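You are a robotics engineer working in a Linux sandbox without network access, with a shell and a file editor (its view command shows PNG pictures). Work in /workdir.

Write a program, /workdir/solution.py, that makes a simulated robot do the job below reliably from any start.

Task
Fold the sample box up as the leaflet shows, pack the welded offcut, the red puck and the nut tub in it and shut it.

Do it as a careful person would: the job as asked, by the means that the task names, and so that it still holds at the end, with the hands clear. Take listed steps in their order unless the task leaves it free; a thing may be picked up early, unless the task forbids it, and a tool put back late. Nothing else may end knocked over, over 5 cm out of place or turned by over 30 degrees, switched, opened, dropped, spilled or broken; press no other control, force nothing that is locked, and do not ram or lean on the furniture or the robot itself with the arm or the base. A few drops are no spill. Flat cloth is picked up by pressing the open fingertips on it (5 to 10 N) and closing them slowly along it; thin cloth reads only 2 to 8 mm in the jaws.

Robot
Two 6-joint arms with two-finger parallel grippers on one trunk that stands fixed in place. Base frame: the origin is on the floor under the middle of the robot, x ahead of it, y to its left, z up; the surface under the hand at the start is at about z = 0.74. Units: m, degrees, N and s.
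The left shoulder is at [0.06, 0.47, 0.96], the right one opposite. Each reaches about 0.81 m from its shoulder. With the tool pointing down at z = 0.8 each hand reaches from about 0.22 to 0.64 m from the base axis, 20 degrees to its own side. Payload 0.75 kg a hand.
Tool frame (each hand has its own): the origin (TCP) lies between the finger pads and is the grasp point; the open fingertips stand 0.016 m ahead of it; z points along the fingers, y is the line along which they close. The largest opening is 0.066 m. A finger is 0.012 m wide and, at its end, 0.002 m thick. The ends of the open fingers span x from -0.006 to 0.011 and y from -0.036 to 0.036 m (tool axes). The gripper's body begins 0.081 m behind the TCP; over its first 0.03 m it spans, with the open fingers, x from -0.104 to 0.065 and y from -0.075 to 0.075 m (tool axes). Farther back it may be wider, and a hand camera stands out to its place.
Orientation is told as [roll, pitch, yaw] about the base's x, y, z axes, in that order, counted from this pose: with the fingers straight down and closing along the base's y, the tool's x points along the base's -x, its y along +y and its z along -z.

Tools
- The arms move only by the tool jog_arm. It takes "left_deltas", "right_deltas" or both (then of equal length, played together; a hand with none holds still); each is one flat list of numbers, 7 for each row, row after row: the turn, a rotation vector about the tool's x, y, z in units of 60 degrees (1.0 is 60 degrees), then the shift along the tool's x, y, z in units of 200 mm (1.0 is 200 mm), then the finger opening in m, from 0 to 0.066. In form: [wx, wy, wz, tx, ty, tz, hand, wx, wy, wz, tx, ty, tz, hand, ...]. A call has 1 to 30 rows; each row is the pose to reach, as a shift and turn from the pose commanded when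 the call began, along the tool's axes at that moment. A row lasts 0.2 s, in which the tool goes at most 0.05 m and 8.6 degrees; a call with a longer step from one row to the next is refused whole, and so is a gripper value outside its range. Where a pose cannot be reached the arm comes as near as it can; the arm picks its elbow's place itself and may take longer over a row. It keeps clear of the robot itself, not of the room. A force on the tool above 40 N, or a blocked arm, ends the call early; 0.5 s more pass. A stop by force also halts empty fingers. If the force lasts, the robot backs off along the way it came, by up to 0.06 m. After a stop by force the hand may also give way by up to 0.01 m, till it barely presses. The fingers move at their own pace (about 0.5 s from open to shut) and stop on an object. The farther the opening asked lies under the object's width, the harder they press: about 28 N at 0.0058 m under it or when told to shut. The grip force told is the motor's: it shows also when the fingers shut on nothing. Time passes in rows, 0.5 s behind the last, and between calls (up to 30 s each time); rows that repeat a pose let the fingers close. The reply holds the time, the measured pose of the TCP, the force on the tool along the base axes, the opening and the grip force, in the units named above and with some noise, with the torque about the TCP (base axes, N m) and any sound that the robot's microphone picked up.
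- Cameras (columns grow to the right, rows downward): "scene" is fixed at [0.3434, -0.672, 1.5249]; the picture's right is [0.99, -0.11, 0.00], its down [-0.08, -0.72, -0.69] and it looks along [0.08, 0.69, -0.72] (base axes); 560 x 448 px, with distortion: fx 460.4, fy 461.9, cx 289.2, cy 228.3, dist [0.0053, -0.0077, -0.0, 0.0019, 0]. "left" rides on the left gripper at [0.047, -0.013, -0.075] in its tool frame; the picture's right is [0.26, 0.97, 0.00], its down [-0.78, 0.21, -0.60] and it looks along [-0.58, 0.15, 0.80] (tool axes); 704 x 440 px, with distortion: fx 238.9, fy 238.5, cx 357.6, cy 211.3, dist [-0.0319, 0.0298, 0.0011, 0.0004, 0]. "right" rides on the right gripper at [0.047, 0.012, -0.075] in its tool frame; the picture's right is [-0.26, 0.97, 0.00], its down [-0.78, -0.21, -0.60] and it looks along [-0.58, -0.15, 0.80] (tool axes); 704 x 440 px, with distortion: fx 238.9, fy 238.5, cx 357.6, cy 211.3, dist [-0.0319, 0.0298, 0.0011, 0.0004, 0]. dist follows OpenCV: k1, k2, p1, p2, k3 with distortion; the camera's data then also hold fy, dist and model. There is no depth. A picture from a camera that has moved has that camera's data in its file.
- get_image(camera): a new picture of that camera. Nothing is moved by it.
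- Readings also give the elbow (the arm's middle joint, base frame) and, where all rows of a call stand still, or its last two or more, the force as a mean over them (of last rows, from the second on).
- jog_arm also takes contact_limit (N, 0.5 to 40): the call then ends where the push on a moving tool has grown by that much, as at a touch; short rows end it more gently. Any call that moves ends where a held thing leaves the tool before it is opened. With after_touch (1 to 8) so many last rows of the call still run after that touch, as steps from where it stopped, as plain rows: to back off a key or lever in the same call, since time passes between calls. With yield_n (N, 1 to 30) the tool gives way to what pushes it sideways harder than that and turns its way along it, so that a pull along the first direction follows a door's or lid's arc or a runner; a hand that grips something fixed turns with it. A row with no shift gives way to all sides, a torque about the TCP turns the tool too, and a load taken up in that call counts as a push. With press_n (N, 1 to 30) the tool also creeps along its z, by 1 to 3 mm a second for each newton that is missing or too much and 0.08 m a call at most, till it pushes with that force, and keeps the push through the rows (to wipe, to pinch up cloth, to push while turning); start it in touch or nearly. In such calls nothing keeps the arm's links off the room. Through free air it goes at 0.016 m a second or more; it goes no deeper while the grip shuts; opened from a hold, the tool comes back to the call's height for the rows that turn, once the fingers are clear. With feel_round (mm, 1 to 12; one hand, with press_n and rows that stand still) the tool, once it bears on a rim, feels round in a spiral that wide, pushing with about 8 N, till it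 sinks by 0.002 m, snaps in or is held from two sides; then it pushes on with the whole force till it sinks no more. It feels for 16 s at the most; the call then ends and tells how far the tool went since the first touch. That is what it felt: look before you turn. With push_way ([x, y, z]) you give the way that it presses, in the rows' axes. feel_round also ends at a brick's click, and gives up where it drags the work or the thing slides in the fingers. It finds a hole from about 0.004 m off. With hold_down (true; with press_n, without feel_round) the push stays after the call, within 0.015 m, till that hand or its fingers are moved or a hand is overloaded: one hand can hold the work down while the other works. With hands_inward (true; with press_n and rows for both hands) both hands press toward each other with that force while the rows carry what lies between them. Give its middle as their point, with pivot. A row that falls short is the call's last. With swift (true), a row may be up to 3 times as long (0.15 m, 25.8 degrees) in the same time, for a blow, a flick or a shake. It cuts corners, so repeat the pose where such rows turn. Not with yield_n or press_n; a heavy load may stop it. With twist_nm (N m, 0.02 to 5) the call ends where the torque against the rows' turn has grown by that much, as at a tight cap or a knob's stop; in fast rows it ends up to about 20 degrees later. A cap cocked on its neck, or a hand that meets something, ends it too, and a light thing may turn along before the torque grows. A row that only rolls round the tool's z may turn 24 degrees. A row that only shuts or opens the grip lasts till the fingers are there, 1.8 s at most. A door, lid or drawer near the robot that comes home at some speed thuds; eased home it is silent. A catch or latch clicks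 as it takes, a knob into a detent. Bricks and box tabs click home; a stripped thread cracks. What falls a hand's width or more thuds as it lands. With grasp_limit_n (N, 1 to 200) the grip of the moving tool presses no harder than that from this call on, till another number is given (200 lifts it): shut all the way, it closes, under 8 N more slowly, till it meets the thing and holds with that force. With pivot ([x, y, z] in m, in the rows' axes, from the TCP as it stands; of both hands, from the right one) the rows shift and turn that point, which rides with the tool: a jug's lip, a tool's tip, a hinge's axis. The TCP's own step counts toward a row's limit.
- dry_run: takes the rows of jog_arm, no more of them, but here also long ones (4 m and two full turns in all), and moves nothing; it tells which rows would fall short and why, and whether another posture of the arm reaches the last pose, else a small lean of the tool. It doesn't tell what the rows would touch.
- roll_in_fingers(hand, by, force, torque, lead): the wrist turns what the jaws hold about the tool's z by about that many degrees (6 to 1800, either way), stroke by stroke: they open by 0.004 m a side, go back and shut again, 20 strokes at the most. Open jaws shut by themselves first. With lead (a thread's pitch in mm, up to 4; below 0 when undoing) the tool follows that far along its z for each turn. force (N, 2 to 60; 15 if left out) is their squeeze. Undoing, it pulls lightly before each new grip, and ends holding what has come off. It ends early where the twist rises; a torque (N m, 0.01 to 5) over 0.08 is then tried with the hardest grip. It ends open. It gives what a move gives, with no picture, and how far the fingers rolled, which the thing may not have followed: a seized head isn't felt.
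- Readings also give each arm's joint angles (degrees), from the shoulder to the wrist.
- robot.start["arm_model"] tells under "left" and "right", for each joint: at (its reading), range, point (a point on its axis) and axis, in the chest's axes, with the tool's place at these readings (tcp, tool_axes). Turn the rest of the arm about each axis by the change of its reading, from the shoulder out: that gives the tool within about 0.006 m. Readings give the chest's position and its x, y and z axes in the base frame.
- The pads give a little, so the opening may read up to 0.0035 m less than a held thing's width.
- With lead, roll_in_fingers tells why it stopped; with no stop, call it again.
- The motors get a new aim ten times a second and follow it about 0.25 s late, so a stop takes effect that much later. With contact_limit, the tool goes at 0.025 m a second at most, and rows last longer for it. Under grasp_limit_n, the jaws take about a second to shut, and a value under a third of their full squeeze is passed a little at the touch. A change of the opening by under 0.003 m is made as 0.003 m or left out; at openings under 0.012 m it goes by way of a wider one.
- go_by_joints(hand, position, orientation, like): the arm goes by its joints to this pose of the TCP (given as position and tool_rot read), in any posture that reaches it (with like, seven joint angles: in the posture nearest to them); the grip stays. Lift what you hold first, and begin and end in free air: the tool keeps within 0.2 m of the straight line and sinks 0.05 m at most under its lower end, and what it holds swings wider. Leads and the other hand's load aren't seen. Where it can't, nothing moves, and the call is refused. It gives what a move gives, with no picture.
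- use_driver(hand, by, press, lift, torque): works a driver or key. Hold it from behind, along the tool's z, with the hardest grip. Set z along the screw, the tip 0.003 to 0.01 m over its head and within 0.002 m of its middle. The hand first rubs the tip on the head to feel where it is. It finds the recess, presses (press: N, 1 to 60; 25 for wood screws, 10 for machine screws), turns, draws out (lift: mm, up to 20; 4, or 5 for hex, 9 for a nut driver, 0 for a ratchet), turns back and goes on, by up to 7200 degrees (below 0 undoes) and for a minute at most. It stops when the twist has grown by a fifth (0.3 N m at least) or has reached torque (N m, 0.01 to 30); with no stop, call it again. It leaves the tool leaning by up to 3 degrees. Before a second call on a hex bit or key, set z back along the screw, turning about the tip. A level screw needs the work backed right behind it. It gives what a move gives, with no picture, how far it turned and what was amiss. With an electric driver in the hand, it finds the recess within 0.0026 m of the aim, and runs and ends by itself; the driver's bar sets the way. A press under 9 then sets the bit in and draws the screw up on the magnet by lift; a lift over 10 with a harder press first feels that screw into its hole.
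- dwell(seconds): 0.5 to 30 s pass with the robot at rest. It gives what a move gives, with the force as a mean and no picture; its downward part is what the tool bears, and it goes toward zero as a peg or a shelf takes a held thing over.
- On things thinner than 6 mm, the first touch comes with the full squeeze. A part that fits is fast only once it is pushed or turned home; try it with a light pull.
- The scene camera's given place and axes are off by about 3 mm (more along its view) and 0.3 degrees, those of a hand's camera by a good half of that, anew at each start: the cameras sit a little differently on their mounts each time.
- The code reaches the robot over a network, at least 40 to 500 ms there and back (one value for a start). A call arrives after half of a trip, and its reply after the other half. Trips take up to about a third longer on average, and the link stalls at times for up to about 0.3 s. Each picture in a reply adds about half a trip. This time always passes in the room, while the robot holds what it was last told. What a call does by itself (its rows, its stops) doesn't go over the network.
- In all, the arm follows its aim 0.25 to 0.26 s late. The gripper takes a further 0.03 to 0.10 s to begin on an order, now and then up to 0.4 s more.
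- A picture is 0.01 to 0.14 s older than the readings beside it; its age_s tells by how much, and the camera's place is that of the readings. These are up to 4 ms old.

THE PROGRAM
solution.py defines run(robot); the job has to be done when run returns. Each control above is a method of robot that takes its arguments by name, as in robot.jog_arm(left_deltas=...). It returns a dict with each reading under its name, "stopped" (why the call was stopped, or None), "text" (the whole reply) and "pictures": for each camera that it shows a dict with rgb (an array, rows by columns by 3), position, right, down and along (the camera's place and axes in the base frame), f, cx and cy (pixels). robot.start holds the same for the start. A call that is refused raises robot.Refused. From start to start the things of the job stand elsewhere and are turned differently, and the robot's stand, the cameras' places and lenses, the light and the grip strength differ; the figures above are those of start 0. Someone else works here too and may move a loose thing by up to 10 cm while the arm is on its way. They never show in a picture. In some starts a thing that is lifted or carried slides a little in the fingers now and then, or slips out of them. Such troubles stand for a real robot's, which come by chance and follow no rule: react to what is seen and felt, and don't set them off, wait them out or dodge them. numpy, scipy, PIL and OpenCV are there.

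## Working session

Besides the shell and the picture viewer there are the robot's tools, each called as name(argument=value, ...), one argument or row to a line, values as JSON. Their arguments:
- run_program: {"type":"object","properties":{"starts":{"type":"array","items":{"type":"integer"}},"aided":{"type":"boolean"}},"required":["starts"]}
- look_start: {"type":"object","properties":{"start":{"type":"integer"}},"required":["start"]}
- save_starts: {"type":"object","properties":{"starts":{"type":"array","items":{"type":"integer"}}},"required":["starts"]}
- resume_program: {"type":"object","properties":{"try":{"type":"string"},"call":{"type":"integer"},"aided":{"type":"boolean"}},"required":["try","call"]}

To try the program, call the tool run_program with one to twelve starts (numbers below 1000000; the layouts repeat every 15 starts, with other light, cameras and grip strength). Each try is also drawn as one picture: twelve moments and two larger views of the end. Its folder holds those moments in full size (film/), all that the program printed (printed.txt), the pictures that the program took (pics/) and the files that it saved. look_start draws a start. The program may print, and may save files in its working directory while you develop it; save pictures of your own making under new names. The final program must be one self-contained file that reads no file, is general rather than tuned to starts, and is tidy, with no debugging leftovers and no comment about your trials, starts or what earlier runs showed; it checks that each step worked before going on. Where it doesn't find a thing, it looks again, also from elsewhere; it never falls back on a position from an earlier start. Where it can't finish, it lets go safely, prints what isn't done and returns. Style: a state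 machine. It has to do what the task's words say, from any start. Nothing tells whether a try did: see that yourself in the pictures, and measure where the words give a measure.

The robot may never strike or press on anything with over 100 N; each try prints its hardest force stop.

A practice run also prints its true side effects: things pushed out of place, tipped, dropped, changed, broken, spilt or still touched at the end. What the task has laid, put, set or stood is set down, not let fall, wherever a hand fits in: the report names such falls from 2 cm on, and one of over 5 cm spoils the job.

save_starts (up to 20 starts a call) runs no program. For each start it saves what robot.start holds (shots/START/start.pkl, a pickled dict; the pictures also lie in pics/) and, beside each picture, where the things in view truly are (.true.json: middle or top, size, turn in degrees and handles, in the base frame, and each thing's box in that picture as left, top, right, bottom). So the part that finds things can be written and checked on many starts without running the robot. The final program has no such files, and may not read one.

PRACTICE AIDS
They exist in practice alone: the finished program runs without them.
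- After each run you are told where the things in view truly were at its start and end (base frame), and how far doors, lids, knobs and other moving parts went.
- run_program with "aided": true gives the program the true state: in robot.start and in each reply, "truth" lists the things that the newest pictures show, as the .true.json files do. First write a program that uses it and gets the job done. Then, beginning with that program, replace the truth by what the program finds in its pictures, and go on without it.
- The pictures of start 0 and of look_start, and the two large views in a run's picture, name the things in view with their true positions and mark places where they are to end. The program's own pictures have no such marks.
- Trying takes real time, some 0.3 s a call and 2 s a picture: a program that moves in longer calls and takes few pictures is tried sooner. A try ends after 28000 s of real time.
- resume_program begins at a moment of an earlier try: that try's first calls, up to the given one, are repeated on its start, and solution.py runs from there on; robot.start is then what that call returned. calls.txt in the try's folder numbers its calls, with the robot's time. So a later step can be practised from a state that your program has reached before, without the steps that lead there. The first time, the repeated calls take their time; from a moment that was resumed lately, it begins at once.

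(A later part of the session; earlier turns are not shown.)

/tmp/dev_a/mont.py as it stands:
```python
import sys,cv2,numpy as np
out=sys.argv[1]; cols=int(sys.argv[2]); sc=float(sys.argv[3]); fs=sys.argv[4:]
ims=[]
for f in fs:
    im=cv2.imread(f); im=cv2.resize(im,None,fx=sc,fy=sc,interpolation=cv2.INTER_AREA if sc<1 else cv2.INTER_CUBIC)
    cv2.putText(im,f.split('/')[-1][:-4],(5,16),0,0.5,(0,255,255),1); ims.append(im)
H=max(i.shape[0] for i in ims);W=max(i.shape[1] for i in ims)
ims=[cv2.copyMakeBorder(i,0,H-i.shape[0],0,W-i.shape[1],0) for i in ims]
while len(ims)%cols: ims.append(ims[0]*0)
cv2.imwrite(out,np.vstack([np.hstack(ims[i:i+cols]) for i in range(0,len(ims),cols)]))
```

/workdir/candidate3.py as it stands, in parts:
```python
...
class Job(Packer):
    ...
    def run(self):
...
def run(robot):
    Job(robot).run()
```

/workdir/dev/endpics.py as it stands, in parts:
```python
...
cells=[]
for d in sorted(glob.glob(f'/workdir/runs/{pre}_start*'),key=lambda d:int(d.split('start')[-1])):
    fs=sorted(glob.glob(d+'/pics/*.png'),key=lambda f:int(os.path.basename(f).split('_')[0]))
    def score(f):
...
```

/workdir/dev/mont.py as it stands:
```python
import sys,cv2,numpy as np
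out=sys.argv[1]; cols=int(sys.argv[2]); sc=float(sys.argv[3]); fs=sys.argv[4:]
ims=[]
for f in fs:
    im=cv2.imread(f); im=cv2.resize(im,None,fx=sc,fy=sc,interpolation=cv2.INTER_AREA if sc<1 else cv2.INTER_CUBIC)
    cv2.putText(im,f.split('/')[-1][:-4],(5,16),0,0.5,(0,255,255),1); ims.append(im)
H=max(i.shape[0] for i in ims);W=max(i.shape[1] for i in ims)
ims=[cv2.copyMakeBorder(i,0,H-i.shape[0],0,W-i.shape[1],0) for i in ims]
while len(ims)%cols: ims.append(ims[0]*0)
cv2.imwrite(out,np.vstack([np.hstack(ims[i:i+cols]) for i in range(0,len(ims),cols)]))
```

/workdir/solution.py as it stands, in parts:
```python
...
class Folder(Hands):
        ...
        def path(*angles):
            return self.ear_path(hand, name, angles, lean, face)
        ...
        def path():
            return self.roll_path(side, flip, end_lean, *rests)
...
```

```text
truly, at the start (base frame, m): sample box middle [0.378, -0.015, 0.741], turned -14.0 degrees; welded offcut middle [0.29, -0.258, 0.751], turned -110.0 degrees; sample box inside top [0.378, -0.014, 0.743], turned -14.0 degrees; red puck middle [0.565, -0.258, 0.75], turned 38.0 degrees; nut tub middle [0.324, 0.311, 0.753], turned -18.0 degrees; sample box left back ear middle [0.297, 0.084, 0.741], turned to 0.0 degrees (shut 90.0, open 0.0); sample box left lid wing middle [0.324, 0.155, 0.741], turned to 0.0 degrees (shut 90.0, open 0.0); sample box back wall middle [0.396, 0.06, 0.741], turned to -0.0 degrees (shut 90.0, open 0.0); sample box lid middle [0.414, 0.131, 0.741], turned to -0.0 degrees (shut 90.0, open 0.0); sample box left side middle [0.278, 0.009, 0.741], turned to 0.0 degrees (shut 90.0, open 0.0); sample box lid flap middle [0.43, 0.197, 0.741], turned to 0.0 degrees (shut 90.0, open 0.0); sample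 box right lid wing middle [0.504, 0.111, 0.741], turned to 0.0 degrees (shut 90.0, open 0.0); sample box right back ear middle [0.495, 0.035, 0.741], turned to 0.0 degrees (shut 90.0, open 0.0); sample box left front ear middle [0.26, -0.067, 0.741], turned to 0.0 degrees (shut 90.0, open 0.0); sample box front wall middle [0.359, -0.091, 0.741], turned to -0.0 degrees (shut 90.0, open 0.0); sample box right side middle [0.477, -0.04, 0.741], turned to 0.0 degrees (shut 90.0, open 0.0)
truly, at the end (base frame, m): sample box inside top [0.412, -0.017, 0.743], turned -23.0 degrees; sample box wall top middle [0.39, -0.071, 0.779], turned to 80.8 degrees (shut 90.0, open 0.0); sample box front wall middle [0.388, -0.074, 0.76], turned to 89.3 degrees (shut 90.0, open 0.0); sample box inner wall middle [0.391, -0.067, 0.761], turned to 97.9 degrees (shut 90.0, open 0.0); sample box lid flap middle [0.393, -0.063, 0.758], turned to 82.2 degrees (shut 90.0, open 0.0); sample box left back ear middle [0.376, 0.057, 0.76], turned to 89.3 degrees (shut 90.0, open 0.0); sample box back wall middle [0.435, 0.036, 0.76], turned to 86.5 degrees (shut 90.0, open 0.0); sample box left lid wing middle [0.341, 0.017, 0.762], turned to 90.7 degrees (shut 90.0, open 0.0); sample box lid middle [0.414, -0.012, 0.775], turned to 97.0 degrees (shut 90.0, open 0.0); sample box right side middle [0.489, -0.052, 0.76], turned to 89.9 degrees (shut 90.0, open 0.0); sample box left side middle [0.334, 0.014, 0.76], turned to 90.5 degrees (shut 90.0, open 0.0)
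truly, parts that move: sample box left back ear turns from 90 (shut) to 0 (open) degrees: 0 at the start, -12 to 169.4 on the way, 89.3 at the end; sample box left lid wing turns from 90 (shut) to 0 (open) degrees: 0 at the start, 0 to 172 on the way, 90.7 at the end; sample box back wall turns from 90 (shut) to 0 (open) degrees: -0 at the start, -8.5 to 90.9 on the way, 86.5 at the end; sample box lid turns from 90 (shut) to 0 (open) degrees: -0 at the start, -3.8 to 97 on the way, 97 at the end; sample box left side turns from 90 (shut) to 0 (open) degrees: 0 at the start, -1.7 to 140.2 on the way, 90.5 at the end; sample box lid flap turns from 90 (shut) to 0 (open) degrees: 0 at the start, 0 to 106.4 on the way, 82.2 at the end; sample box right lid wing turns from 90 (shut) to 0 (open) degrees: 0 at the start, 0 to 172 on the way, 93.4 at the end; sample box right back ear turns from 90 (shut) to 0 (open) degrees: 0 at the start, -0.6 to 172 on the way, 90.4 at the end
shut: the lid has not stayed shut
The box is folded, packed and shut.

start 214: the program ran to its end; ended at 1211 s after 667 calls; force stops 0; side effects: none; picture: runs/095_start214/film.png
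truly, at the start (base frame, m): sample box middle [0.493, 0.04, 0.741], turned 152.0 degrees; welded offcut middle [0.383, -0.331, 0.751], turned -176.0 degrees; sample box inside top [0.492, 0.039, 0.743], turned 152.0 degrees; red puck middle [0.606, -0.334, 0.75], turned 150.0 degrees; nut tub middle [0.399, 0.272, 0.753], turned -37.0 degrees; sample box right side middle [0.402, 0.089, 0.741], turned to 0.0 degrees (shut 90.0, open 0.0); sample box right back ear middle [0.366, 0.021, 0.741], turned to 0.0 degrees (shut 90.0, open 0.0); sample box right front ear middle [0.44, 0.158, 0.741], turned to 0.0 degrees (shut 90.0, open 0.0); sample box right lid wing middle [0.339, -0.05, 0.741], turned to 0.0 degrees (shut 90.0, open 0.0); sample box lid flap middle [0.389, -0.152, 0.741], turned to 0.0 degrees (shut 90.0, open 0.0); sample box back wall middle [0.456, -0.028, 0.741], turned to -0.0 degrees (shut 90.0, open 0.0); sample box front wall middle [0.53, 0.109, 0.741], turned to -0.0 degrees (shut 90.0, open 0.0); sample box left lid wing middle [0.502, -0.138, 0.741], turned to 0.0 degrees (shut 90.0, open 0.0); sample box wall top middle [0.54, 0.128, 0.741], turned to -0.0 degrees (shut 90.0, open 0.0); sample box inner wall middle [0.55, 0.147, 0.741], turned to 0.0 degrees (shut 90.0, open 0.0); sample box lid middle [0.421, -0.092, 0.741], turned to -0.0 degrees (shut 90.0, open 0.0)
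truly, at the end (base frame, m): sample box inside top [0.411, 0.02, 0.743], turned -157.0 degrees; sample box wall top middle [0.389, 0.073, 0.779], turned to 82.2 degrees (shut 90.0, open 0.0); sample box front wall middle [0.388, 0.076, 0.76], turned to 89.2 degrees (shut 90.0, open 0.0); sample box inner wall middle [0.39, 0.07, 0.761], turned to 96.6 degrees (shut 90.0, open 0.0); sample box lid flap middle [0.392, 0.065, 0.758], turned to 82.0 degrees (shut 90.0, open 0.0); sample box back wall middle [0.434, -0.034, 0.76], turned to 86.4 degrees (shut 90.0, open 0.0); sample box right lid wing middle [0.34, -0.015, 0.762], turned to 90.1 degrees (shut 90.0, open 0.0); sample box right side middle [0.333, -0.011, 0.76], turned to 89.9 degrees (shut 90.0, open 0.0); sample box lid middle [0.414, 0.015, 0.775], turned to 97.1 degrees (shut 90.0, open 0.0); sample box left side middle [0.488, 0.054, 0.76], turned to 89.9 degrees (shut 90.0, open 0.0)
truly, parts that move: sample box right side turns from 90 (shut) to 0 (open) degrees: 0 at the start, -1.2 to 143.6 on the way, 89.9 at the end; sample box right back ear turns from 90 (shut) to 0 (open) degrees: 0 at the start, -20.4 to 172 on the way, 89.2 at the end; sample box right front ear turns from 90 (shut) to 0 (open) degrees: 0 at the start, -51.3 to 150.1 on the way, 89.5 at the end; sample box right lid wing turns from 90 (shut) to 0 (open) degrees: 0 at the start, 0 to 172 on the way, 90.1 at the end; sample box lid flap turns from 90 (shut) to 0 (open) degrees: 0 at the start, 0 to 105.1 on the way, 82 at the end; sample box back wall turns from 90 (shut) to 0 (open) degrees: -0 at the start, -9.8 to 90.8 on the way, 86.4 at the end; sample box front wall turns from 90 (shut) to 0 (open) degrees: -0 at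 the start, -0 to 91 on the way, 89.2 at the end; sample box left lid wing turns from 90 (shut) to 0 (open) degrees: 0 at the start, 0 to 172 on the way, 92.2 at the end
The box is folded, packed and shut.

start 215: the program ran to its end; ended at 1233 s after 695 calls; force stops 0; side effects: none; picture: runs/095_start215/film.png
truly, at the start (base frame, m): sample box middle [0.44, 0.095, 0.741], turned -36.0 degrees; welded offcut middle [0.389, -0.218, 0.751], turned -52.0 degrees; sample box inside top [0.441, 0.096, 0.743], turned -36.0 degrees; red puck middle [0.356, -0.322, 0.75], turned -164.0 degrees; nut tub middle [0.381, 0.308, 0.753], turned 149.0 degrees; sample box left front ear middle [0.311, 0.092, 0.741], turned to 0.0 degrees (shut 90.0, open 0.0); sample box left side middle [0.357, 0.155, 0.741], turned to 0.0 degrees (shut 90.0, open 0.0); sample box front wall middle [0.394, 0.032, 0.741], turned to -0.0 degrees (shut 90.0, open 0.0); sample box wall top middle [0.381, 0.014, 0.741], turned to -0.0 degrees (shut 90.0, open 0.0); sample box left back ear middle [0.402, 0.217, 0.741], turned to 0.0 degrees (shut 90.0, open 0.0); sample box inner wall middle [0.369, -0.003, 0.741], turned to 0.0 degrees (shut 90.0, open 0.0); sample box back wall middle [0.486, 0.158, 0.741], turned to -0.0 degrees (shut 90.0, open 0.0); sample box left lid wing middle [0.455, 0.273, 0.741], turned to 0.0 degrees (shut 90.0, open 0.0); sample box right front ear middle [0.477, -0.029, 0.741], turned to -0.0 degrees (shut 90.0, open 0.0); sample box right side middle [0.523, 0.035, 0.741], turned to 0.0 degrees (shut 90.0, open 0.0); sample box lid middle [0.528, 0.217, 0.741], turned to -0.0 degrees (shut 90.0, open 0.0)
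truly, at the end (base frame, m): sample box inside top [0.411, -0.012, 0.743], turned -22.0 degrees; sample box wall top middle [0.389, -0.066, 0.779], turned to 81.0 degrees (shut 90.0, open 0.0); sample box front wall middle [0.388, -0.069, 0.76], turned to 89.2 degrees (shut 90.0, open 0.0); sample box inner wall middle [0.391, -0.062, 0.761], turned to 97.8 degrees (shut 90.0, open 0.0); sample box left back ear middle [0.372, 0.062, 0.76], turned to 89.2 degrees (shut 90.0, open 0.0); sample box lid flap middle [0.392, -0.058, 0.758], turned to 82.8 degrees (shut 90.0, open 0.0); sample box back wall middle [0.432, 0.042, 0.76], turned to 87.0 degrees (shut 90.0, open 0.0); sample box left lid wing middle [0.338, 0.021, 0.762], turned to 89.5 degrees (shut 90.0, open 0.0); sample box left side middle [0.332, 0.017, 0.76], turned to 89.8 degrees (shut 90.0, open 0.0); sample box lid middle [0.412, -0.007, 0.775], turned to 96.5 degrees (shut 90.0, open 0.0); sample box right side middle [0.488, -0.045, 0.76], turned to 89.9 degrees (shut 90.0, open 0.0)
truly, parts that move: sample box left front ear turns from 90 (shut) to 0 (open) degrees: 0 at the start, -50.9 to 149.2 on the way, 89.5 at the end; sample box left side turns from 90 (shut) to 0 (open) degrees: 0 at the start, -1.6 to 141 on the way, 89.8 at the end; sample box front wall turns from 90 (shut) to 0 (open) degrees: -0 at the start, -0 to 91.5 on the way, 89.2 at the end; sample box wall top turns from 90 (shut) to 0 (open) degrees: -0 at the start, -0.7 to 98.4 on the way, 81 at the end; sample box left back ear turns from 90 (shut) to 0 (open) degrees: 0 at the start, -13.7 to 172 on the way, 89.2 at the end; sample box inner wall turns from 90 (shut) to 0 (open) degrees: 0 at the start, -0.6 to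 108.8 on the way, 97.8 at the end; sample box back wall turns from 90 (shut) to 0 (open) degrees: -0 at the start, -9.3 to 90.9 on the way, 87 at the end; sample box left lid wing turns from 90 (shut) to 0 (open) degrees: 0 at the start, 0 to 172 on the way, 89.5 at the end
The box is folded, packed and shut.

start 216: the program ran to its end; ended at 1426 s after 671 calls; force stops 2, the hardest at 40 N; side effects: none; picture: runs/095_start216/film.png
truly, at the start (base frame, m): sample box middle [0.429, -0.058, 0.741], turned 32.0 degrees; welded offcut middle [0.474, -0.252, 0.751], turned -65.0 degrees; sample box inside top [0.429, -0.057, 0.743], turned 32.0 degrees; red puck middle [0.511, -0.323, 0.75], turned 6.0 degrees; nut tub middle [0.405, 0.323, 0.753], turned -2.0 degrees; sample box left front ear middle [0.384, -0.179, 0.741], turned to 0.0 degrees (shut 90.0, open 0.0); sample box inner wall middle [0.494, -0.161, 0.741], turned to 0.0 degrees (shut 90.0, open 0.0); sample box wall top middle [0.482, -0.143, 0.741], turned to -0.0 degrees (shut 90.0, open 0.0); sample box front wall middle [0.471, -0.124, 0.741], turned to -0.0 degrees (shut 90.0, open 0.0); sample box lid middle [0.35, 0.069, 0.741], turned to -0.0 degrees (shut 90.0, open 0.0); sample box left side middle [0.342, -0.113, 0.741], turned to 0.0 degrees (shut 90.0, open 0.0); sample box back wall middle [0.388, 0.008, 0.741], turned to -0.0 degrees (shut 90.0, open 0.0); sample box lid flap middle [0.314, 0.127, 0.741], turned to 0.0 degrees (shut 90.0, open 0.0); sample box left lid wing middle [0.27, 0.022, 0.741], turned to 0.0 degrees (shut 90.0, open 0.0); sample box right lid wing middle [0.427, 0.121, 0.741], turned to 0.0 degrees (shut 90.0, open 0.0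); sample box left back ear middle [0.302, -0.047, 0.741], turned to 0.0 degrees (shut 90.0, open 0.0)
truly, at the end (base frame, m): sample box inside top [0.413, -0.017, 0.743], turned -22.0 degrees; sample box wall top middle [0.391, -0.071, 0.779], turned to 83.4 degrees (shut 90.0, open 0.0); sample box front wall middle [0.39, -0.074, 0.76], turned to 89.2 degrees (shut 90.0, open 0.0); sample box inner wall middle [0.393, -0.067, 0.761], turned to 95.5 degrees (shut 90.0, open 0.0); sample box left back ear middle [0.375, 0.057, 0.76], turned to 89.2 degrees (shut 90.0, open 0.0); sample box lid flap middle [0.394, -0.063, 0.759], turned to 83.3 degrees (shut 90.0, open 0.0); sample box back wall middle [0.435, 0.037, 0.76], turned to 86.8 degrees (shut 90.0, open 0.0); sample box left lid wing middle [0.34, 0.016, 0.762], turned to 89.0 degrees (shut 90.0, open 0.0); sample box left side middle [0.334, 0.013, 0.76], turned to 89.6 degrees (shut 90.0, open 0.0); sample box lid middle [0.415, -0.012, 0.776], turned to 96.0 degrees (shut 90.0, open 0.0); sample box right side middle [0.49, -0.05, 0.76], turned to 89.7 degrees (shut 90.0, open 0.0)
truly, parts that move: sample box left front ear turns from 90 (shut) to 0 (open) degrees: 0 at the start, -34.8 to 148.4 on the way, 89.4 at the end; sample box inner wall turns from 90 (shut) to 0 (open) degrees: 0 at the start, -0.3 to 107.8 on the way, 95.5 at the end; sample box wall top turns from 90 (shut) to 0 (open) degrees: -0 at the start, -0.5 to 98.5 on the way, 83.4 at the end; sample box front wall turns from 90 (shut) to 0 (open) degrees: -0 at the start, -0 to 91.8 on the way, 89.2 at the end; sample box lid turns from 90 (shut) to 0 (open) degrees: -0 at the start, -4 to 96 on the way, 96 at the end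; sample box left side turns from 90 (shut) to 0 (open) degrees: 0 at the start, -1.1 to 141.2 on the way, 89.6 at the end; sample box back wall turns from 90 (shut) to 0 (open) degrees: -0 at the start, -9.7 to 91 on the way, 86.8 at the end; sample box lid flap turns from 90 (shut) to 0 (open) degrees: 0 at the start, 0 to 105.3 on the way, 83.3 at the end
The box is folded, packed and shut.

start 217: the program ran to its end; ended at 1235 s after 695 calls; force stops 0; side effects: none; picture: runs/095_start217/film.png
truly, at the start (base frame, m): sample box middle [0.46, 0.015, 0.741], turned -164.0 degrees; welded offcut middle [0.392, -0.385, 0.751], turned 136.0 degrees; sample box inside top [0.461, 0.013, 0.743], turned -164.0 degrees; red puck middle [0.39, -0.243, 0.75], turned 54.0 degrees; nut tub middle [0.341, 0.311, 0.753], turned 23.0 degrees; sample box right front ear middle [0.34, 0.063, 0.741], turned to 0.0 degrees (shut 90.0, open 0.0); sample box wall top middle [0.433, 0.111, 0.741], turned to -0.0 degrees (shut 90.0, open 0.0); sample box inner wall middle [0.427, 0.132, 0.741], turned to 0.0 degrees (shut 90.0, open 0.0); sample box front wall middle [0.439, 0.09, 0.741], turned to -0.0 degrees (shut 90.0, open 0.0); sample box right side middle [0.361, -0.013, 0.741], turned to 0.0 degrees (shut 90.0, open 0.0); sample box right lid wing middle [0.412, -0.157, 0.741], turned to 0.0 degrees (shut 90.0, open 0.0); sample box lid flap middle [0.519, -0.195, 0.741], turned to 0.0 degrees (shut 90.0, open 0.0); sample box right back ear middle [0.383, -0.087, 0.741], turned to 0.0 degrees (shut 90.0, open 0.0); sample box lid middle [0.501, -0.13, 0.741], turned to -0.0 degrees (shut 90.0, open 0.0); sample box left front ear middle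 [0.537, 0.118, 0.741], turned to 0.0 degrees (shut 90.0, open 0.0); sample box back wall middle [0.481, -0.06, 0.741], turned to -0.0 degrees (shut 90.0, open 0.0)
truly, at the end (base frame, m): sample box inside top [0.41, 0.017, 0.743], turned -157.0 degrees; sample box wall top middle [0.388, 0.07, 0.779], turned to 81.5 degrees (shut 90.0, open 0.0); sample box front wall middle [0.387, 0.073, 0.76], turned to 89.2 degrees (shut 90.0, open 0.0); sample box inner wall middle [0.389, 0.067, 0.761], turned to 97.2 degrees (shut 90.0, open 0.0); sample box lid flap middle [0.391, 0.062, 0.758], turned to 82.5 degrees (shut 90.0, open 0.0); sample box right lid wing middle [0.338, -0.017, 0.762], turned to 90.0 degrees (shut 90.0, open 0.0); sample box back wall middle [0.433, -0.037, 0.76], turned to 86.7 degrees (shut 90.0, open 0.0); sample box right side middle [0.332, -0.014, 0.76], turned to 89.8 degrees (shut 90.0, open 0.0); sample box lid middle [0.412, 0.012, 0.775], turned to 96.7 degrees (shut 90.0, open 0.0); sample box left side middle [0.487, 0.051, 0.76], turned to 89.9 degrees (shut 90.0, open 0.0)
truly, parts that move: sample box right front ear turns from 90 (shut) to 0 (open) degrees: 0 at the start, -51.4 to 150.8 on the way, 89.5 at the end; sample box wall top turns from 90 (shut) to 0 (open) degrees: -0 at the start, -0.8 to 98.6 on the way, 81.5 at the end; sample box inner wall turns from 90 (shut) to 0 (open) degrees: 0 at the start, -0.8 to 110.3 on the way, 97.2 at the end; sample box front wall turns from 90 (shut) to 0 (open) degrees: -0 at the start, -0 to 91.2 on the way, 89.2 at the end; sample box right side turns from 90 (shut) to 0 (open) degrees: 0 at the start, -1.2 to 139.2 on the way, 89.8 at the end; sample box right lid wing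 turns from 90 (shut) to 0 (open) degrees: 0 at the start, 0 to 172 on the way, 90 at the end; sample box lid flap turns from 90 (shut) to 0 (open) degrees: 0 at the start, 0 to 102.7 on the way, 82.5 at the end; sample box right back ear turns from 90 (shut) to 0 (open) degrees: 0 at the start, -10 to 172 on the way, 89.2 at the end
The box is folded, packed and shut.

start 218: the program ran to its end; ended at 1354 s after 671 calls; force stops 0; side effects: none; picture: runs/095_start218/film.png
truly, at the start (base frame, m): sample box middle [0.421, -0.051, 0.741], turned -138.0 degrees; welded offcut middle [0.295, -0.25, 0.751], turned 89.0 degrees; sample box inside top [0.422, -0.053, 0.743], turned -138.0 degrees; red puck middle [0.301, -0.36, 0.75], turned -86.0 degrees; nut tub middle [0.37, 0.282, 0.753], turned 61.0 degrees; sample box inner wall middle [0.34, 0.038, 0.741], turned to 0.0 degrees (shut 90.0, open 0.0); sample box wall top middle [0.354, 0.022, 0.741], turned to -0.0 degrees (shut 90.0, open 0.0); sample box front wall middle [0.369, 0.006, 0.741], turned to -0.0 degrees (shut 90.0, open 0.0); sample box left front ear middle [0.445, 0.075, 0.741], turned to 0.0 degrees (shut 90.0, open 0.0); sample box right front ear middle [0.293, -0.062, 0.741], turned to -0.0 degrees (shut 90.0, open 0.0); sample box right lid wing middle [0.455, -0.227, 0.741], turned to 0.0 degrees (shut 90.0, open 0.0); sample box left side middle [0.497, 0.017, 0.741], turned to 0.0 degrees (shut 90.0, open 0.0); sample box right side middle [0.345, -0.12, 0.741], turned to 0.0 degrees (shut 90.0, open 0.0); sample box right back ear middle [0.397, -0.177, 0.741], turned to 0.0 degrees (shut 90.0, open 0.0); sample box back wall middle [0.473, -0.109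, 0.741], turned to -0.0 degrees (shut 90.0, open 0.0); sample box lid flap middle [0.568, -0.213, 0.741], turned to 0.0 degrees (shut 90.0, open 0.0)
truly, at the end (base frame, m): sample box inside top [0.414, 0.012, 0.743], turned -158.0 degrees; sample box wall top middle [0.393, 0.065, 0.779], turned to 81.3 degrees (shut 90.0, open 0.0); sample box front wall middle [0.392, 0.068, 0.76], turned to 89.2 degrees (shut 90.0, open 0.0); sample box inner wall middle [0.394, 0.062, 0.761], turned to 97.5 degrees (shut 90.0, open 0.0); sample box lid flap middle [0.396, 0.057, 0.759], turned to 82.8 degrees (shut 90.0, open 0.0); sample box back wall middle [0.436, -0.043, 0.76], turned to 86.4 degrees (shut 90.0, open 0.0); sample box right lid wing middle [0.341, -0.021, 0.762], turned to 89.9 degrees (shut 90.0, open 0.0); sample box right side middle [0.335, -0.018, 0.76], turned to 89.9 degrees (shut 90.0, open 0.0); sample box lid middle [0.416, 0.006, 0.776], turned to 96.3 degrees (shut 90.0, open 0.0); sample box left side middle [0.492, 0.044, 0.76], turned to 89.7 degrees (shut 90.0, open 0.0)
truly, parts that move: sample box inner wall turns from 90 (shut) to 0 (open) degrees: 0 at the start, -0.8 to 108.9 on the way, 97.5 at the end; sample box wall top turns from 90 (shut) to 0 (open) degrees: -0 at the start, -0.9 to 98.2 on the way, 81.3 at the end; sample box front wall turns from 90 (shut) to 0 (open) degrees: -0 at the start, -0 to 91.1 on the way, 89.2 at the end; sample box left front ear turns from 90 (shut) to 0 (open) degrees: 0 at the start, -2.6 to 153.6 on the way, 89.5 at the end; sample box right front ear turns from 90 (shut) to 0 (open) degrees: -0 at the start, -48.2 to 147.1 on the way, 89.5 at the end; sample box right lid wing turns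 from 90 (shut) to 0 (open) degrees: 0 at the start, 0 to 172 on the way, 89.9 at the end; sample box left side turns from 90 (shut) to 0 (open) degrees: 0 at the start, 0 to 135.6 on the way, 89.7 at the end; sample box right side turns from 90 (shut) to 0 (open) degrees: 0 at the start, -2 to 138.1 on the way, 89.9 at the end
The box is folded, packed and shut.

start 219: the program ran to its end; ended at 1423 s after 667 calls; force stops 1, the hardest at 40 N; side effects: none; picture: runs/095_start219/film.png
truly, at the start (base frame, m): sample box middle [0.453, 0.092, 0.741], turned -162.0 degrees; welded offcut middle [0.422, -0.229, 0.751], turned -126.0 degrees; sample box inside top [0.454, 0.091, 0.743], turned -162.0 degrees; red puck middle [0.487, -0.407, 0.75], turned -43.0 degrees; nut tub middle [0.321, 0.301, 0.753], turned 2.0 degrees; sample box right lid wing middle [0.413, -0.082, 0.741], turned to 0.0 degrees (shut 90.0, open 0.0); sample box right front ear middle [0.331, 0.135, 0.741], turned to -0.0 degrees (shut 90.0, open 0.0); sample box right side middle [0.356, 0.06, 0.741], turned to 0.0 degrees (shut 90.0, open 0.0); sample box right back ear middle [0.38, -0.013, 0.741], turned to 0.0 degrees (shut 90.0, open 0.0); sample box front wall middle [0.429, 0.166, 0.741], turned to -0.0 degrees (shut 90.0, open 0.0); sample box wall top middle [0.422, 0.187, 0.741], turned to -0.0 degrees (shut 90.0, open 0.0); sample box inner wall middle [0.415, 0.208, 0.741], turned to 0.0 degrees (shut 90.0, open 0.0); sample box lid flap middle [0.522, -0.115, 0.741], turned to 0.0 degrees (shut 90.0, open 0.0); sample box lid middle [0.5, -0.05, 0.741], turned to -0.0 degrees (shut 90.0, open 0.0); sample box back wall middle [0.478,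 0.019, 0.741], turned to -0.0 degrees (shut 90.0, open 0.0); sample box left front ear middle [0.526, 0.199, 0.741], turned to 0.0 degrees (shut 90.0, open 0.0)
truly, at the end (base frame, m): sample box inside top [0.41, 0.017, 0.743], turned -157.0 degrees; sample box wall top middle [0.388, 0.071, 0.779], turned to 83.8 degrees (shut 90.0, open 0.0); sample box front wall middle [0.386, 0.074, 0.76], turned to 89.2 degrees (shut 90.0, open 0.0); sample box inner wall middle [0.389, 0.067, 0.761], turned to 95.0 degrees (shut 90.0, open 0.0); sample box lid flap middle [0.391, 0.063, 0.759], turned to 84.9 degrees (shut 90.0, open 0.0); sample box right back ear middle [0.373, -0.057, 0.76], turned to 89.3 degrees (shut 90.0, open 0.0); sample box back wall middle [0.432, -0.036, 0.76], turned to 88.1 degrees (shut 90.0, open 0.0); sample box right lid wing middle [0.338, -0.016, 0.762], turned to 89.7 degrees (shut 90.0, open 0.0); sample box lid middle [0.412, 0.013, 0.776], turned to 94.7 degrees (shut 90.0, open 0.0); sample box right side middle [0.332, -0.013, 0.76], turned to 89.4 degrees (shut 90.0, open 0.0); sample box left side middle [0.487, 0.051, 0.76], turned to 89.6 degrees (shut 90.0, open 0.0)
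truly, parts that move: sample box right lid wing turns from 90 (shut) to 0 (open) degrees: 0 at the start, 0 to 172 on the way, 89.7 at the end; sample box right front ear turns from 90 (shut) to 0 (open) degrees: -0 at the start, -44.7 to 149.3 on the way, 89.4 at the end; sample box right side turns from 90 (shut) to 0 (open) degrees: 0 at the start, -1.2 to 136.6 on the way, 89.4 at the end; sample box right back ear turns from 90 (shut) to 0 (open) degrees: 0 at the start, -4.4 to 172 on the way, 89.3 at the end; sample box front wall turns from 90 (shut) to 0 (open) degrees: -0 at the start, -0 to 91.5 on the way, 89.2 at the end; sample box wall top turns from 90 (shut) to 0 (open) degrees: -0 at the start, -1.4 to 98.5 on the way, 83.8 at the end; sample box inner wall turns from 90 (shut) to 0 (open) degrees: 0 at the start, -1.3 to 108.4 on the way, 95 at the end; sample box lid flap turns from 90 (shut) to 0 (open) degrees: 0 at the start, 0 to 107 on the way, 84.9 at the end
The box is folded, packed and shut.

start 220: the program ran to its end; ended at 1280 s after 716 calls; force stops 2, the hardest at 40 N; side effects: none; picture: runs/095_start220/film.png
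truly, at the start (base frame, m): sample box middle [0.404, 0.152, 0.741], turned -160.0 degrees; welded offcut middle [0.351, -0.224, 0.751], turned 65.0 degrees; sample box inside top [0.405, 0.151, 0.743], turned -160.0 degrees; red puck middle [0.477, -0.282, 0.75], turned 1.0 degrees; nut tub middle [0.42, 0.345, 0.753], turned 13.0 degrees; sample box front wall middle [0.378, 0.226, 0.741], turned to -0.0 degrees (shut 90.0, open 0.0); sample box wall top middle [0.371, 0.246, 0.741], turned to -0.0 degrees (shut 90.0, open 0.0); sample box inner wall middle [0.364, 0.266, 0.741], turned to 0.0 degrees (shut 90.0, open 0.0); sample box right front ear middle [0.281, 0.192, 0.741], turned to -0.0 degrees (shut 90.0, open 0.0); sample box right side middle [0.307, 0.118, 0.741], turned to 0.0 degrees (shut 90.0, open 0.0); sample box back wall middle [0.43, 0.079, 0.741], turned to -0.0 degrees (shut 90.0, open 0.0); sample box left front ear middle [0.474, 0.26, 0.741], turned to 0.0 degrees (shut 90.0, open 0.0); sample box left side middle [0.501, 0.187, 0.741], turned to 0.0 degrees (shut 90.0, open 0.0); sample box right back ear middle [0.334, 0.046, 0.741], turned to 0.0 degrees (shut 90.0, open 0.0); sample box left back ear middle [0.526, 0.114, 0.741], turned to 0.0 degrees (shut 90.0, open 0.0); sample box lid middle [0.454, 0.011, 0.741], turned to -0.0 degrees (shut 90.0, open 0.0)
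truly, at the end (base frame, m): sample box middle [0.41, 0.023, 0.741], turned -157.0 degrees; sample box inside top [0.41, 0.021, 0.743], turned -157.0 degrees; sample box wall top middle [0.388, 0.075, 0.779], turned to 82.5 degrees (shut 90.0, open 0.0); sample box front wall middle [0.387, 0.078, 0.76], turned to 89.2 degrees (shut 90.0, open 0.0); sample box inner wall middle [0.389, 0.071, 0.761], turned to 96.7 degrees (shut 90.0, open 0.0); sample box lid flap middle [0.391, 0.068, 0.759], turned to 85.2 degrees (shut 90.0, open 0.0); sample box right back ear middle [0.373, -0.053, 0.76], turned to 89.3 degrees (shut 90.0, open 0.0); sample box lid middle [0.412, 0.018, 0.776], turned to 94.1 degrees (shut 90.0, open 0.0); sample box back wall middle [0.433, -0.032, 0.76], turned to 88.6 degrees (shut 90.0, open 0.0); sample box right lid wing middle [0.338, -0.012, 0.762], turned to 89.3 degrees (shut 90.0, open 0.0); sample box left side middle [0.487, 0.056, 0.76], turned to 89.5 degrees (shut 90.0, open 0.0); sample box right side middle [0.332, -0.01, 0.76], turned to 89.3 degrees (shut 90.0, open 0.0)
truly, parts that move: sample box front wall turns from 90 (shut) to 0 (open) degrees: -0 at the start, -0 to 91.5 on the way, 89.2 at the end; sample box wall top turns from 90 (shut) to 0 (open) degrees: -0 at the start, -1 to 98.6 on the way, 82.5 at the end; sample box inner wall turns from 90 (shut) to 0 (open) degrees: 0 at the start, -0.9 to 109.1 on the way, 96.7 at the end; sample box right front ear turns from 90 (shut) to 0 (open) degrees: -0 at the start, -51.4 to 151.5 on the way, 89.4 at the end; sample box right side turns from 90 (shut) to 0 (open) degrees: 0 at the start, -1 to 142.2 on the way, 89.3 at the end; sample box back wall turns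 from 90 (shut) to 0 (open) degrees: -0 at the start, -8.4 to 90.9 on the way, 88.6 at the end; sample box left front ear turns from 90 (shut) to 0 (open) degrees: 0 at the start, -3 to 160 on the way, 89.5 at the end; sample box left side turns from 90 (shut) to 0 (open) degrees: 0 at the start, 0 to 135.8 on the way, 89.5 at the end
The box is folded, packed and shut.

start 221: the program ran to its end; ended at 1476 s after 762 calls; force stops 0; side effects: none; picture: runs/095_start221/film.png
truly, at the start (base frame, m): sample box middle [0.406, -0.003, 0.741], turned -168.0 degrees; welded offcut middle [0.278, -0.22, 0.751], turned 113.0 degrees; sample box inside top [0.407, -0.005, 0.743], turned -168.0 degrees; red puck middle [0.441, -0.344, 0.75], turned -112.0 degrees; nut tub middle [0.282, 0.275, 0.753], turned 23.0 degrees; sample box inner wall middle [0.382, 0.116, 0.741], turned to 0.0 degrees (shut 90.0, open 0.0); sample box wall top middle [0.386, 0.095, 0.741], turned to -0.0 degrees (shut 90.0, open 0.0); sample box front wall middle [0.391, 0.073, 0.741], turned to -0.0 degrees (shut 90.0, open 0.0); sample box left front ear middle [0.491, 0.095, 0.741], turned to 0.0 degrees (shut 90.0, open 0.0); sample box left side middle [0.507, 0.018, 0.741], turned to 0.0 degrees (shut 90.0, open 0.0); sample box right side middle [0.306, -0.024, 0.741], turned to 0.0 degrees (shut 90.0, open 0.0); sample box back wall middle [0.422, -0.079, 0.741], turned to -0.0 degrees (shut 90.0, open 0.0); sample box right lid wing middle [0.347, -0.171, 0.741], turned to 0.0 degrees (shut 90.0, open 0.0); sample box left back ear middle [0.522, -0.058, 0.741], turned to 0.0 degrees (shut 90.0, open 0.0); sample box lid flap middle [0.451, -0.217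, 0.741], turned to 0.0 degrees (shut 90.0, open 0.0); sample box right back ear middle [0.322, -0.099, 0.741], turned to 0.0 degrees (shut 90.0, open 0.0)
truly, at the end (base frame, m): sample box inside top [0.418, 0.024, 0.743], turned -158.0 degrees; sample box wall top middle [0.396, 0.078, 0.779], turned to 82.8 degrees (shut 90.0, open 0.0); sample box front wall middle [0.395, 0.081, 0.76], turned to 89.2 degrees (shut 90.0, open 0.0); sample box inner wall middle [0.398, 0.074, 0.761], turned to 96.3 degrees (shut 90.0, open 0.0); sample box lid flap middle [0.399, 0.07, 0.759], turned to 82.2 degrees (shut 90.0, open 0.0); sample box back wall middle [0.44, -0.03, 0.76], turned to 86.3 degrees (shut 90.0, open 0.0); sample box right lid wing middle [0.346, -0.009, 0.762], turned to 89.6 degrees (shut 90.0, open 0.0); sample box lid middle [0.42, 0.019, 0.776], turned to 96.5 degrees (shut 90.0, open 0.0); sample box right side middle [0.34, -0.006, 0.76], turned to 91.6 degrees (shut 90.0, open 0.0); sample box left side middle [0.495, 0.058, 0.76], turned to 89.7 degrees (shut 90.0, open 0.0)
truly, parts that move: sample box inner wall turns from 90 (shut) to 0 (open) degrees: 0 at the start, -0.5 to 109 on the way, 96.3 at the end; sample box wall top turns from 90 (shut) to 0 (open) degrees: -0 at the start, -0.5 to 98.5 on the way, 82.8 at the end; sample box front wall turns from 90 (shut) to 0 (open) degrees: -0 at the start, -0 to 91.2 on the way, 89.2 at the end; sample box left front ear turns from 90 (shut) to 0 (open) degrees: 0 at the start, -3.8 to 162.1 on the way, 89.5 at the end; sample box left side turns from 90 (shut) to 0 (open) degrees: 0 at the start, 0 to 136.2 on the way, 89.7 at the end; sample box right side turns from 90 (shut)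 to 0 (open) degrees: 0 at the start, -1.2 to 141.7 on the way, 91.6 at the end; sample box back wall turns from 90 (shut) to 0 (open) degrees: -0 at the start, -4.9 to 90.9 on the way, 86.3 at the end; sample box right lid wing turns from 90 (shut) to 0 (open) degrees: 0 at the start, 0 to 172 on the way, 89.6 at the end
pack: the red puck is not where it was
pack: stopped in row 6 (right hand): the held thing left the tool; the commanded pose is now the measured one
pack: stopped in row 7 (right hand): the held thing left the tool; the commanded pose is now the measured one
The box is folded, packed and shut.
```

```bash
cd /workdir; cp solution.py fallback3.py
cat > dev/endpics2.py <<'X'
"""for each try: the latest picture that best shows puck and tub in the box, and the final scene: endpics2.py out runprefix"""
import sys,glob,cv2,numpy as np,os
out,pre=sys.argv[1:3]; cells=[]
for d in sorted(glob.glob(f'/workdir/runs/{pre}_start*'),key=lambda d:int(d.split('start')[-1])):
    fs=sorted(glob.glob(d+'/pics/*.png'),key=lambda f:int(os.path.basename(f).split('_')[0]))
    def score(f):
        im=cv2.imread(f); h=cv2.cvtColor(im,cv2.COLOR_BGR2HSV)
        red=((h[...,0]<5)|(h[...,0]>172))&(h[...,1]>120)&(h[...,2]>70)
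        yel=(h[...,0]>22)&(h[...,0]<36)&(h[...,1]>140)&(h[...,2]>110)
        if min(red.sum(),yel.sum())<150: return -1
        a,b=np.median(np.argwhere(red),0),np.median(np.argwhere(yel),0)
        return min(a[0],b[0])*(np.linalg.norm(a-b)<130)
    best=max([f for f in fs[-32:] if 'scene' not in f],key=score)
    a=cv2.resize(cv2.imread(best)[:330,130:600],(470,330))
    cv2.putText(a,d.split('start')[-1]+' '+os.path.basename(best)[:-4]+' of '+os.path.basename(fs[-1])[:3],(5,320),0,0.6,(0,255,255),2)
    cells.append(a)
while len(cells)%4: cells.append(cells[0]*0)
cv2.imwrite(out,np.vstack([np.hstack(cells[i:i+4]) for i in range(0,len(cells),4)]))
X
python3 dev/endpics2.py v/e095.png 095; ls runs/095_start213/pics | grep png | sort -n | tail -28 | tr '\n' ' '; echo; ls runs/095_start221/pics | grep png | sort -n | tail -62 | tr '\n' ' '
```

```text
720_right.png 728_right.png 730_right.png 738_left.png 739_right.png 741_left.png 742_right.png 744_scene.png 747_left.png 748_right.png 750_left.png 751_right.png 753_scene.png 755_left.png 756_right.png 758_left.png 759_right.png 761_scene.png 763_left.png 764_right.png 766_left.png 767_right.png 769_scene.png 772_left.png 773_right.png 775_left.png 776_right.png 778_scene.png 
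598_right.png 600_right.png 608_right.png 610_right.png 613_left.png 619_left.png 622_right.png 629_left.png 639_left.png 640_right.png 643_left.png 651_left.png 653_left.png 658_right.png 663_left.png 664_right.png 667_right.png 669_right.png 673_right.png 674_right.png 683_right.png 686_right.png 690_right.png 695_left.png 696_right.png 698_left.png 699_right.png 701_scene.png 703_right.png 706_right.png 717_left.png 718_right.png 720_left.png 721_right.png 723_scene.png 725_right.png 727_right.png 737_left.png 738_right.png 740_left.png 741_right.png 743_scene.png 745_right.png 747_right.png 751_right.png 752_right.png 761_right.png 764_left.png 767_left.png 771_left.png 772_left.png 781_left.png 785_left.png 789_right.png 796_left.png 804_left.png 806_left.png 814_left.png 815_right.png 817_left.png 818_right.png 820_scene.png 
```

View /workdir/v/e095.png

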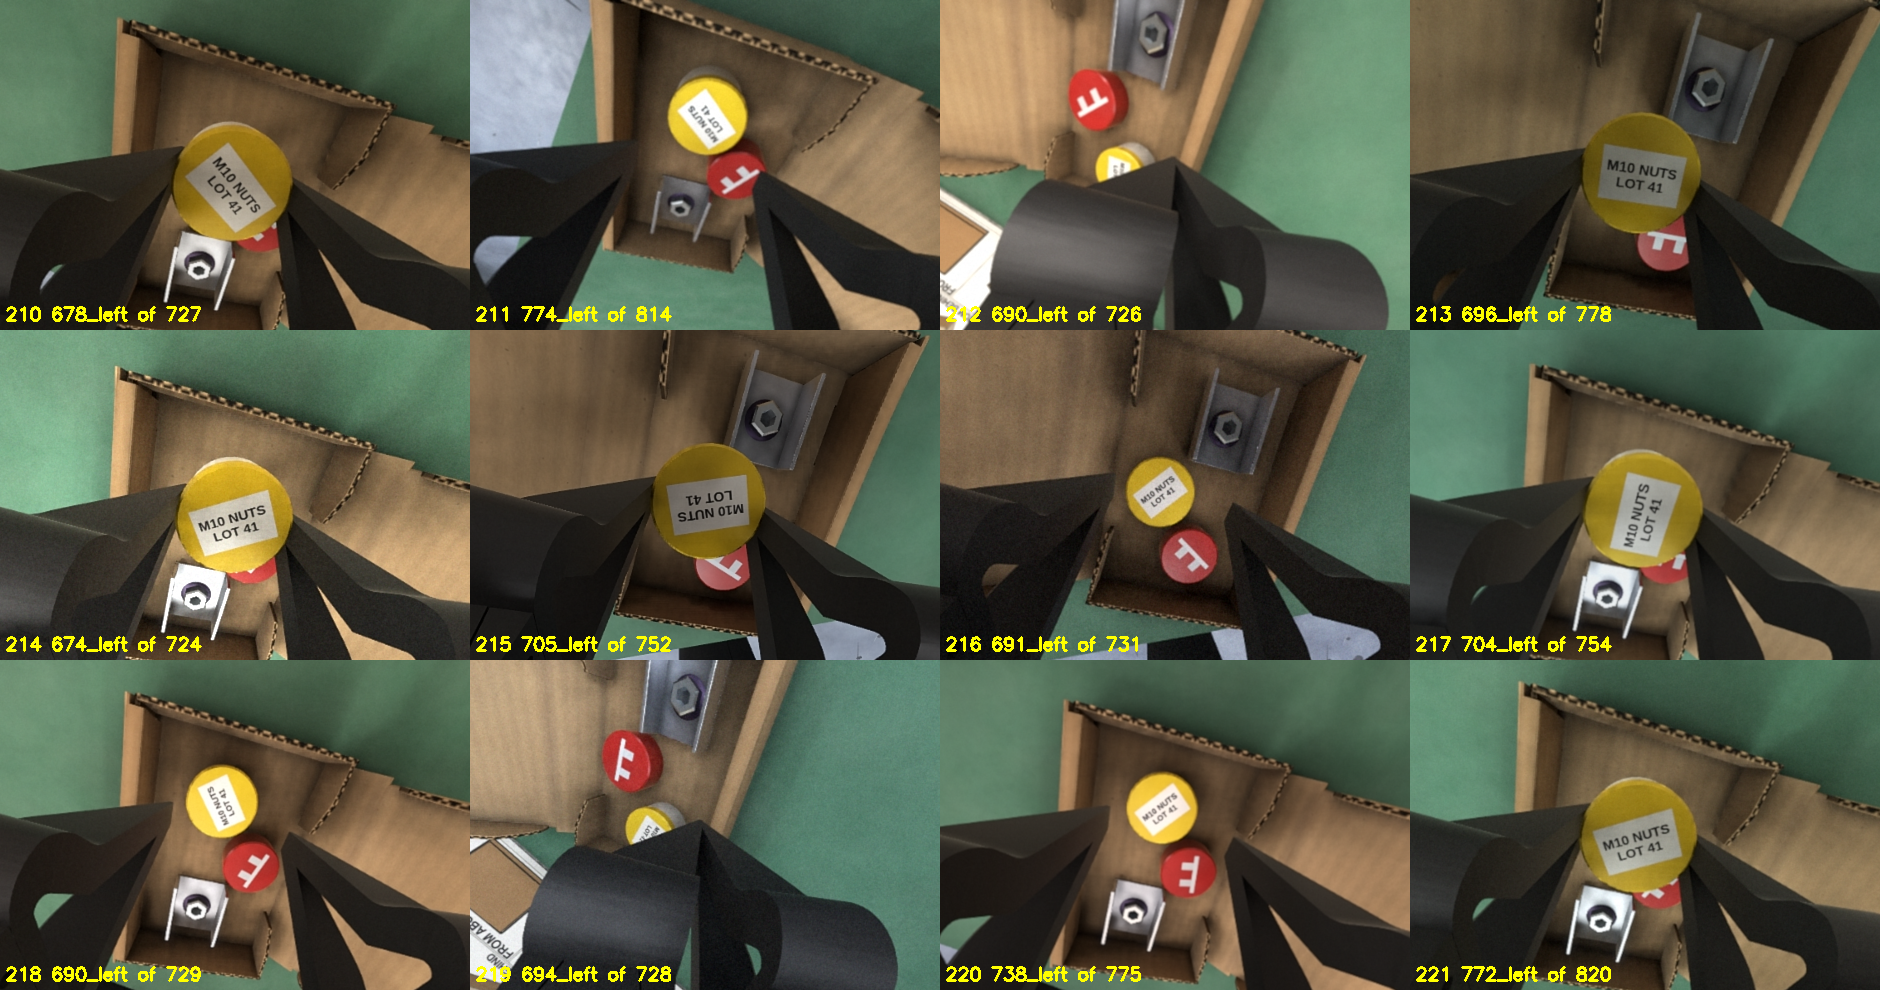

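```bash
cd /workdir; python3 - <<'X'
import glob,os,subprocess
fs=[]
for k,n in ((210,678),(213,696),(214,674),(215,705),(217,704),(221,772)):
    L=sorted(glob.glob(f'runs/095_start{k}/pics/*.png'),key=lambda f:int(os.path.basename(f).split('_')[0]))
    fs.append(next(f for f in L if int(os.path.basename(f).split('_')[0])>n))
subprocess.run(['python3','dev/mont.py','v/a.png','3','0.7',*fs]); print(fs)
P='runs/095_start213/pics/'
subprocess.run(['python3','dev/mont.py','v/b.png','3','0.85',*[P+x+'.png' for x in '738_left 739_right 744_scene 741_left 742_right 778_scene'.split()]])
X
tail -42 runs/095_start213/calls.txt | awk '{printf "%s %s %s; ", $1,$2,$4}'
```

```text
['runs/095_start210/pics/688_left.png', 'runs/095_start213/pics/704_left.png', 'runs/095_start214/pics/675_left.png', 'runs/095_start215/pics/713_left.png', 'runs/095_start217/pics/705_left.png', 'runs/095_start221/pics/781_left.png']
678 1301.0 jog_arm; 679 1301.1 get_image; 680 1301.3 get_image; 681 1303.5 jog_arm; 682 1303.6 get_image; 683 1303.8 get_image; 684 1306.8 jog_arm; 685 1307.0 get_image; 686 1312.0 jog_arm; 687 1314.9 jog_arm; 688 1315.1 get_image; 689 1315.3 get_image; 690 1317.5 jog_arm; 691 1317.6 get_image; 692 1317.8 get_image; 693 1320.8 jog_arm; 694 1320.9 get_image; 695 1327.3 jog_arm; 696 1327.5 get_image; 697 1327.7 get_image; 698 1329.9 jog_arm; 699 1330.0 get_image; 700 1330.2 get_image; 701 1332.8 jog_arm; 702 1333.0 get_image; 703 1336.8 jog_arm; 704 1337.0 get_image; 705 1337.2 get_image; 706 1339.4 jog_arm; 707 1339.5 get_image; 708 1339.8 get_image; 709 1342.7 jog_arm; 710 1342.9 get_image; 711 1372.4 dwell; 712 1375.3 jog_arm; 713 1375.4 get_image; 714 1375.7 get_image; 715 1377.9 jog_arm; 716 1378.0 get_image; 717 1378.3 get_image; 718 1381.3 jog_arm; 719 1381.4 get_image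; 
```

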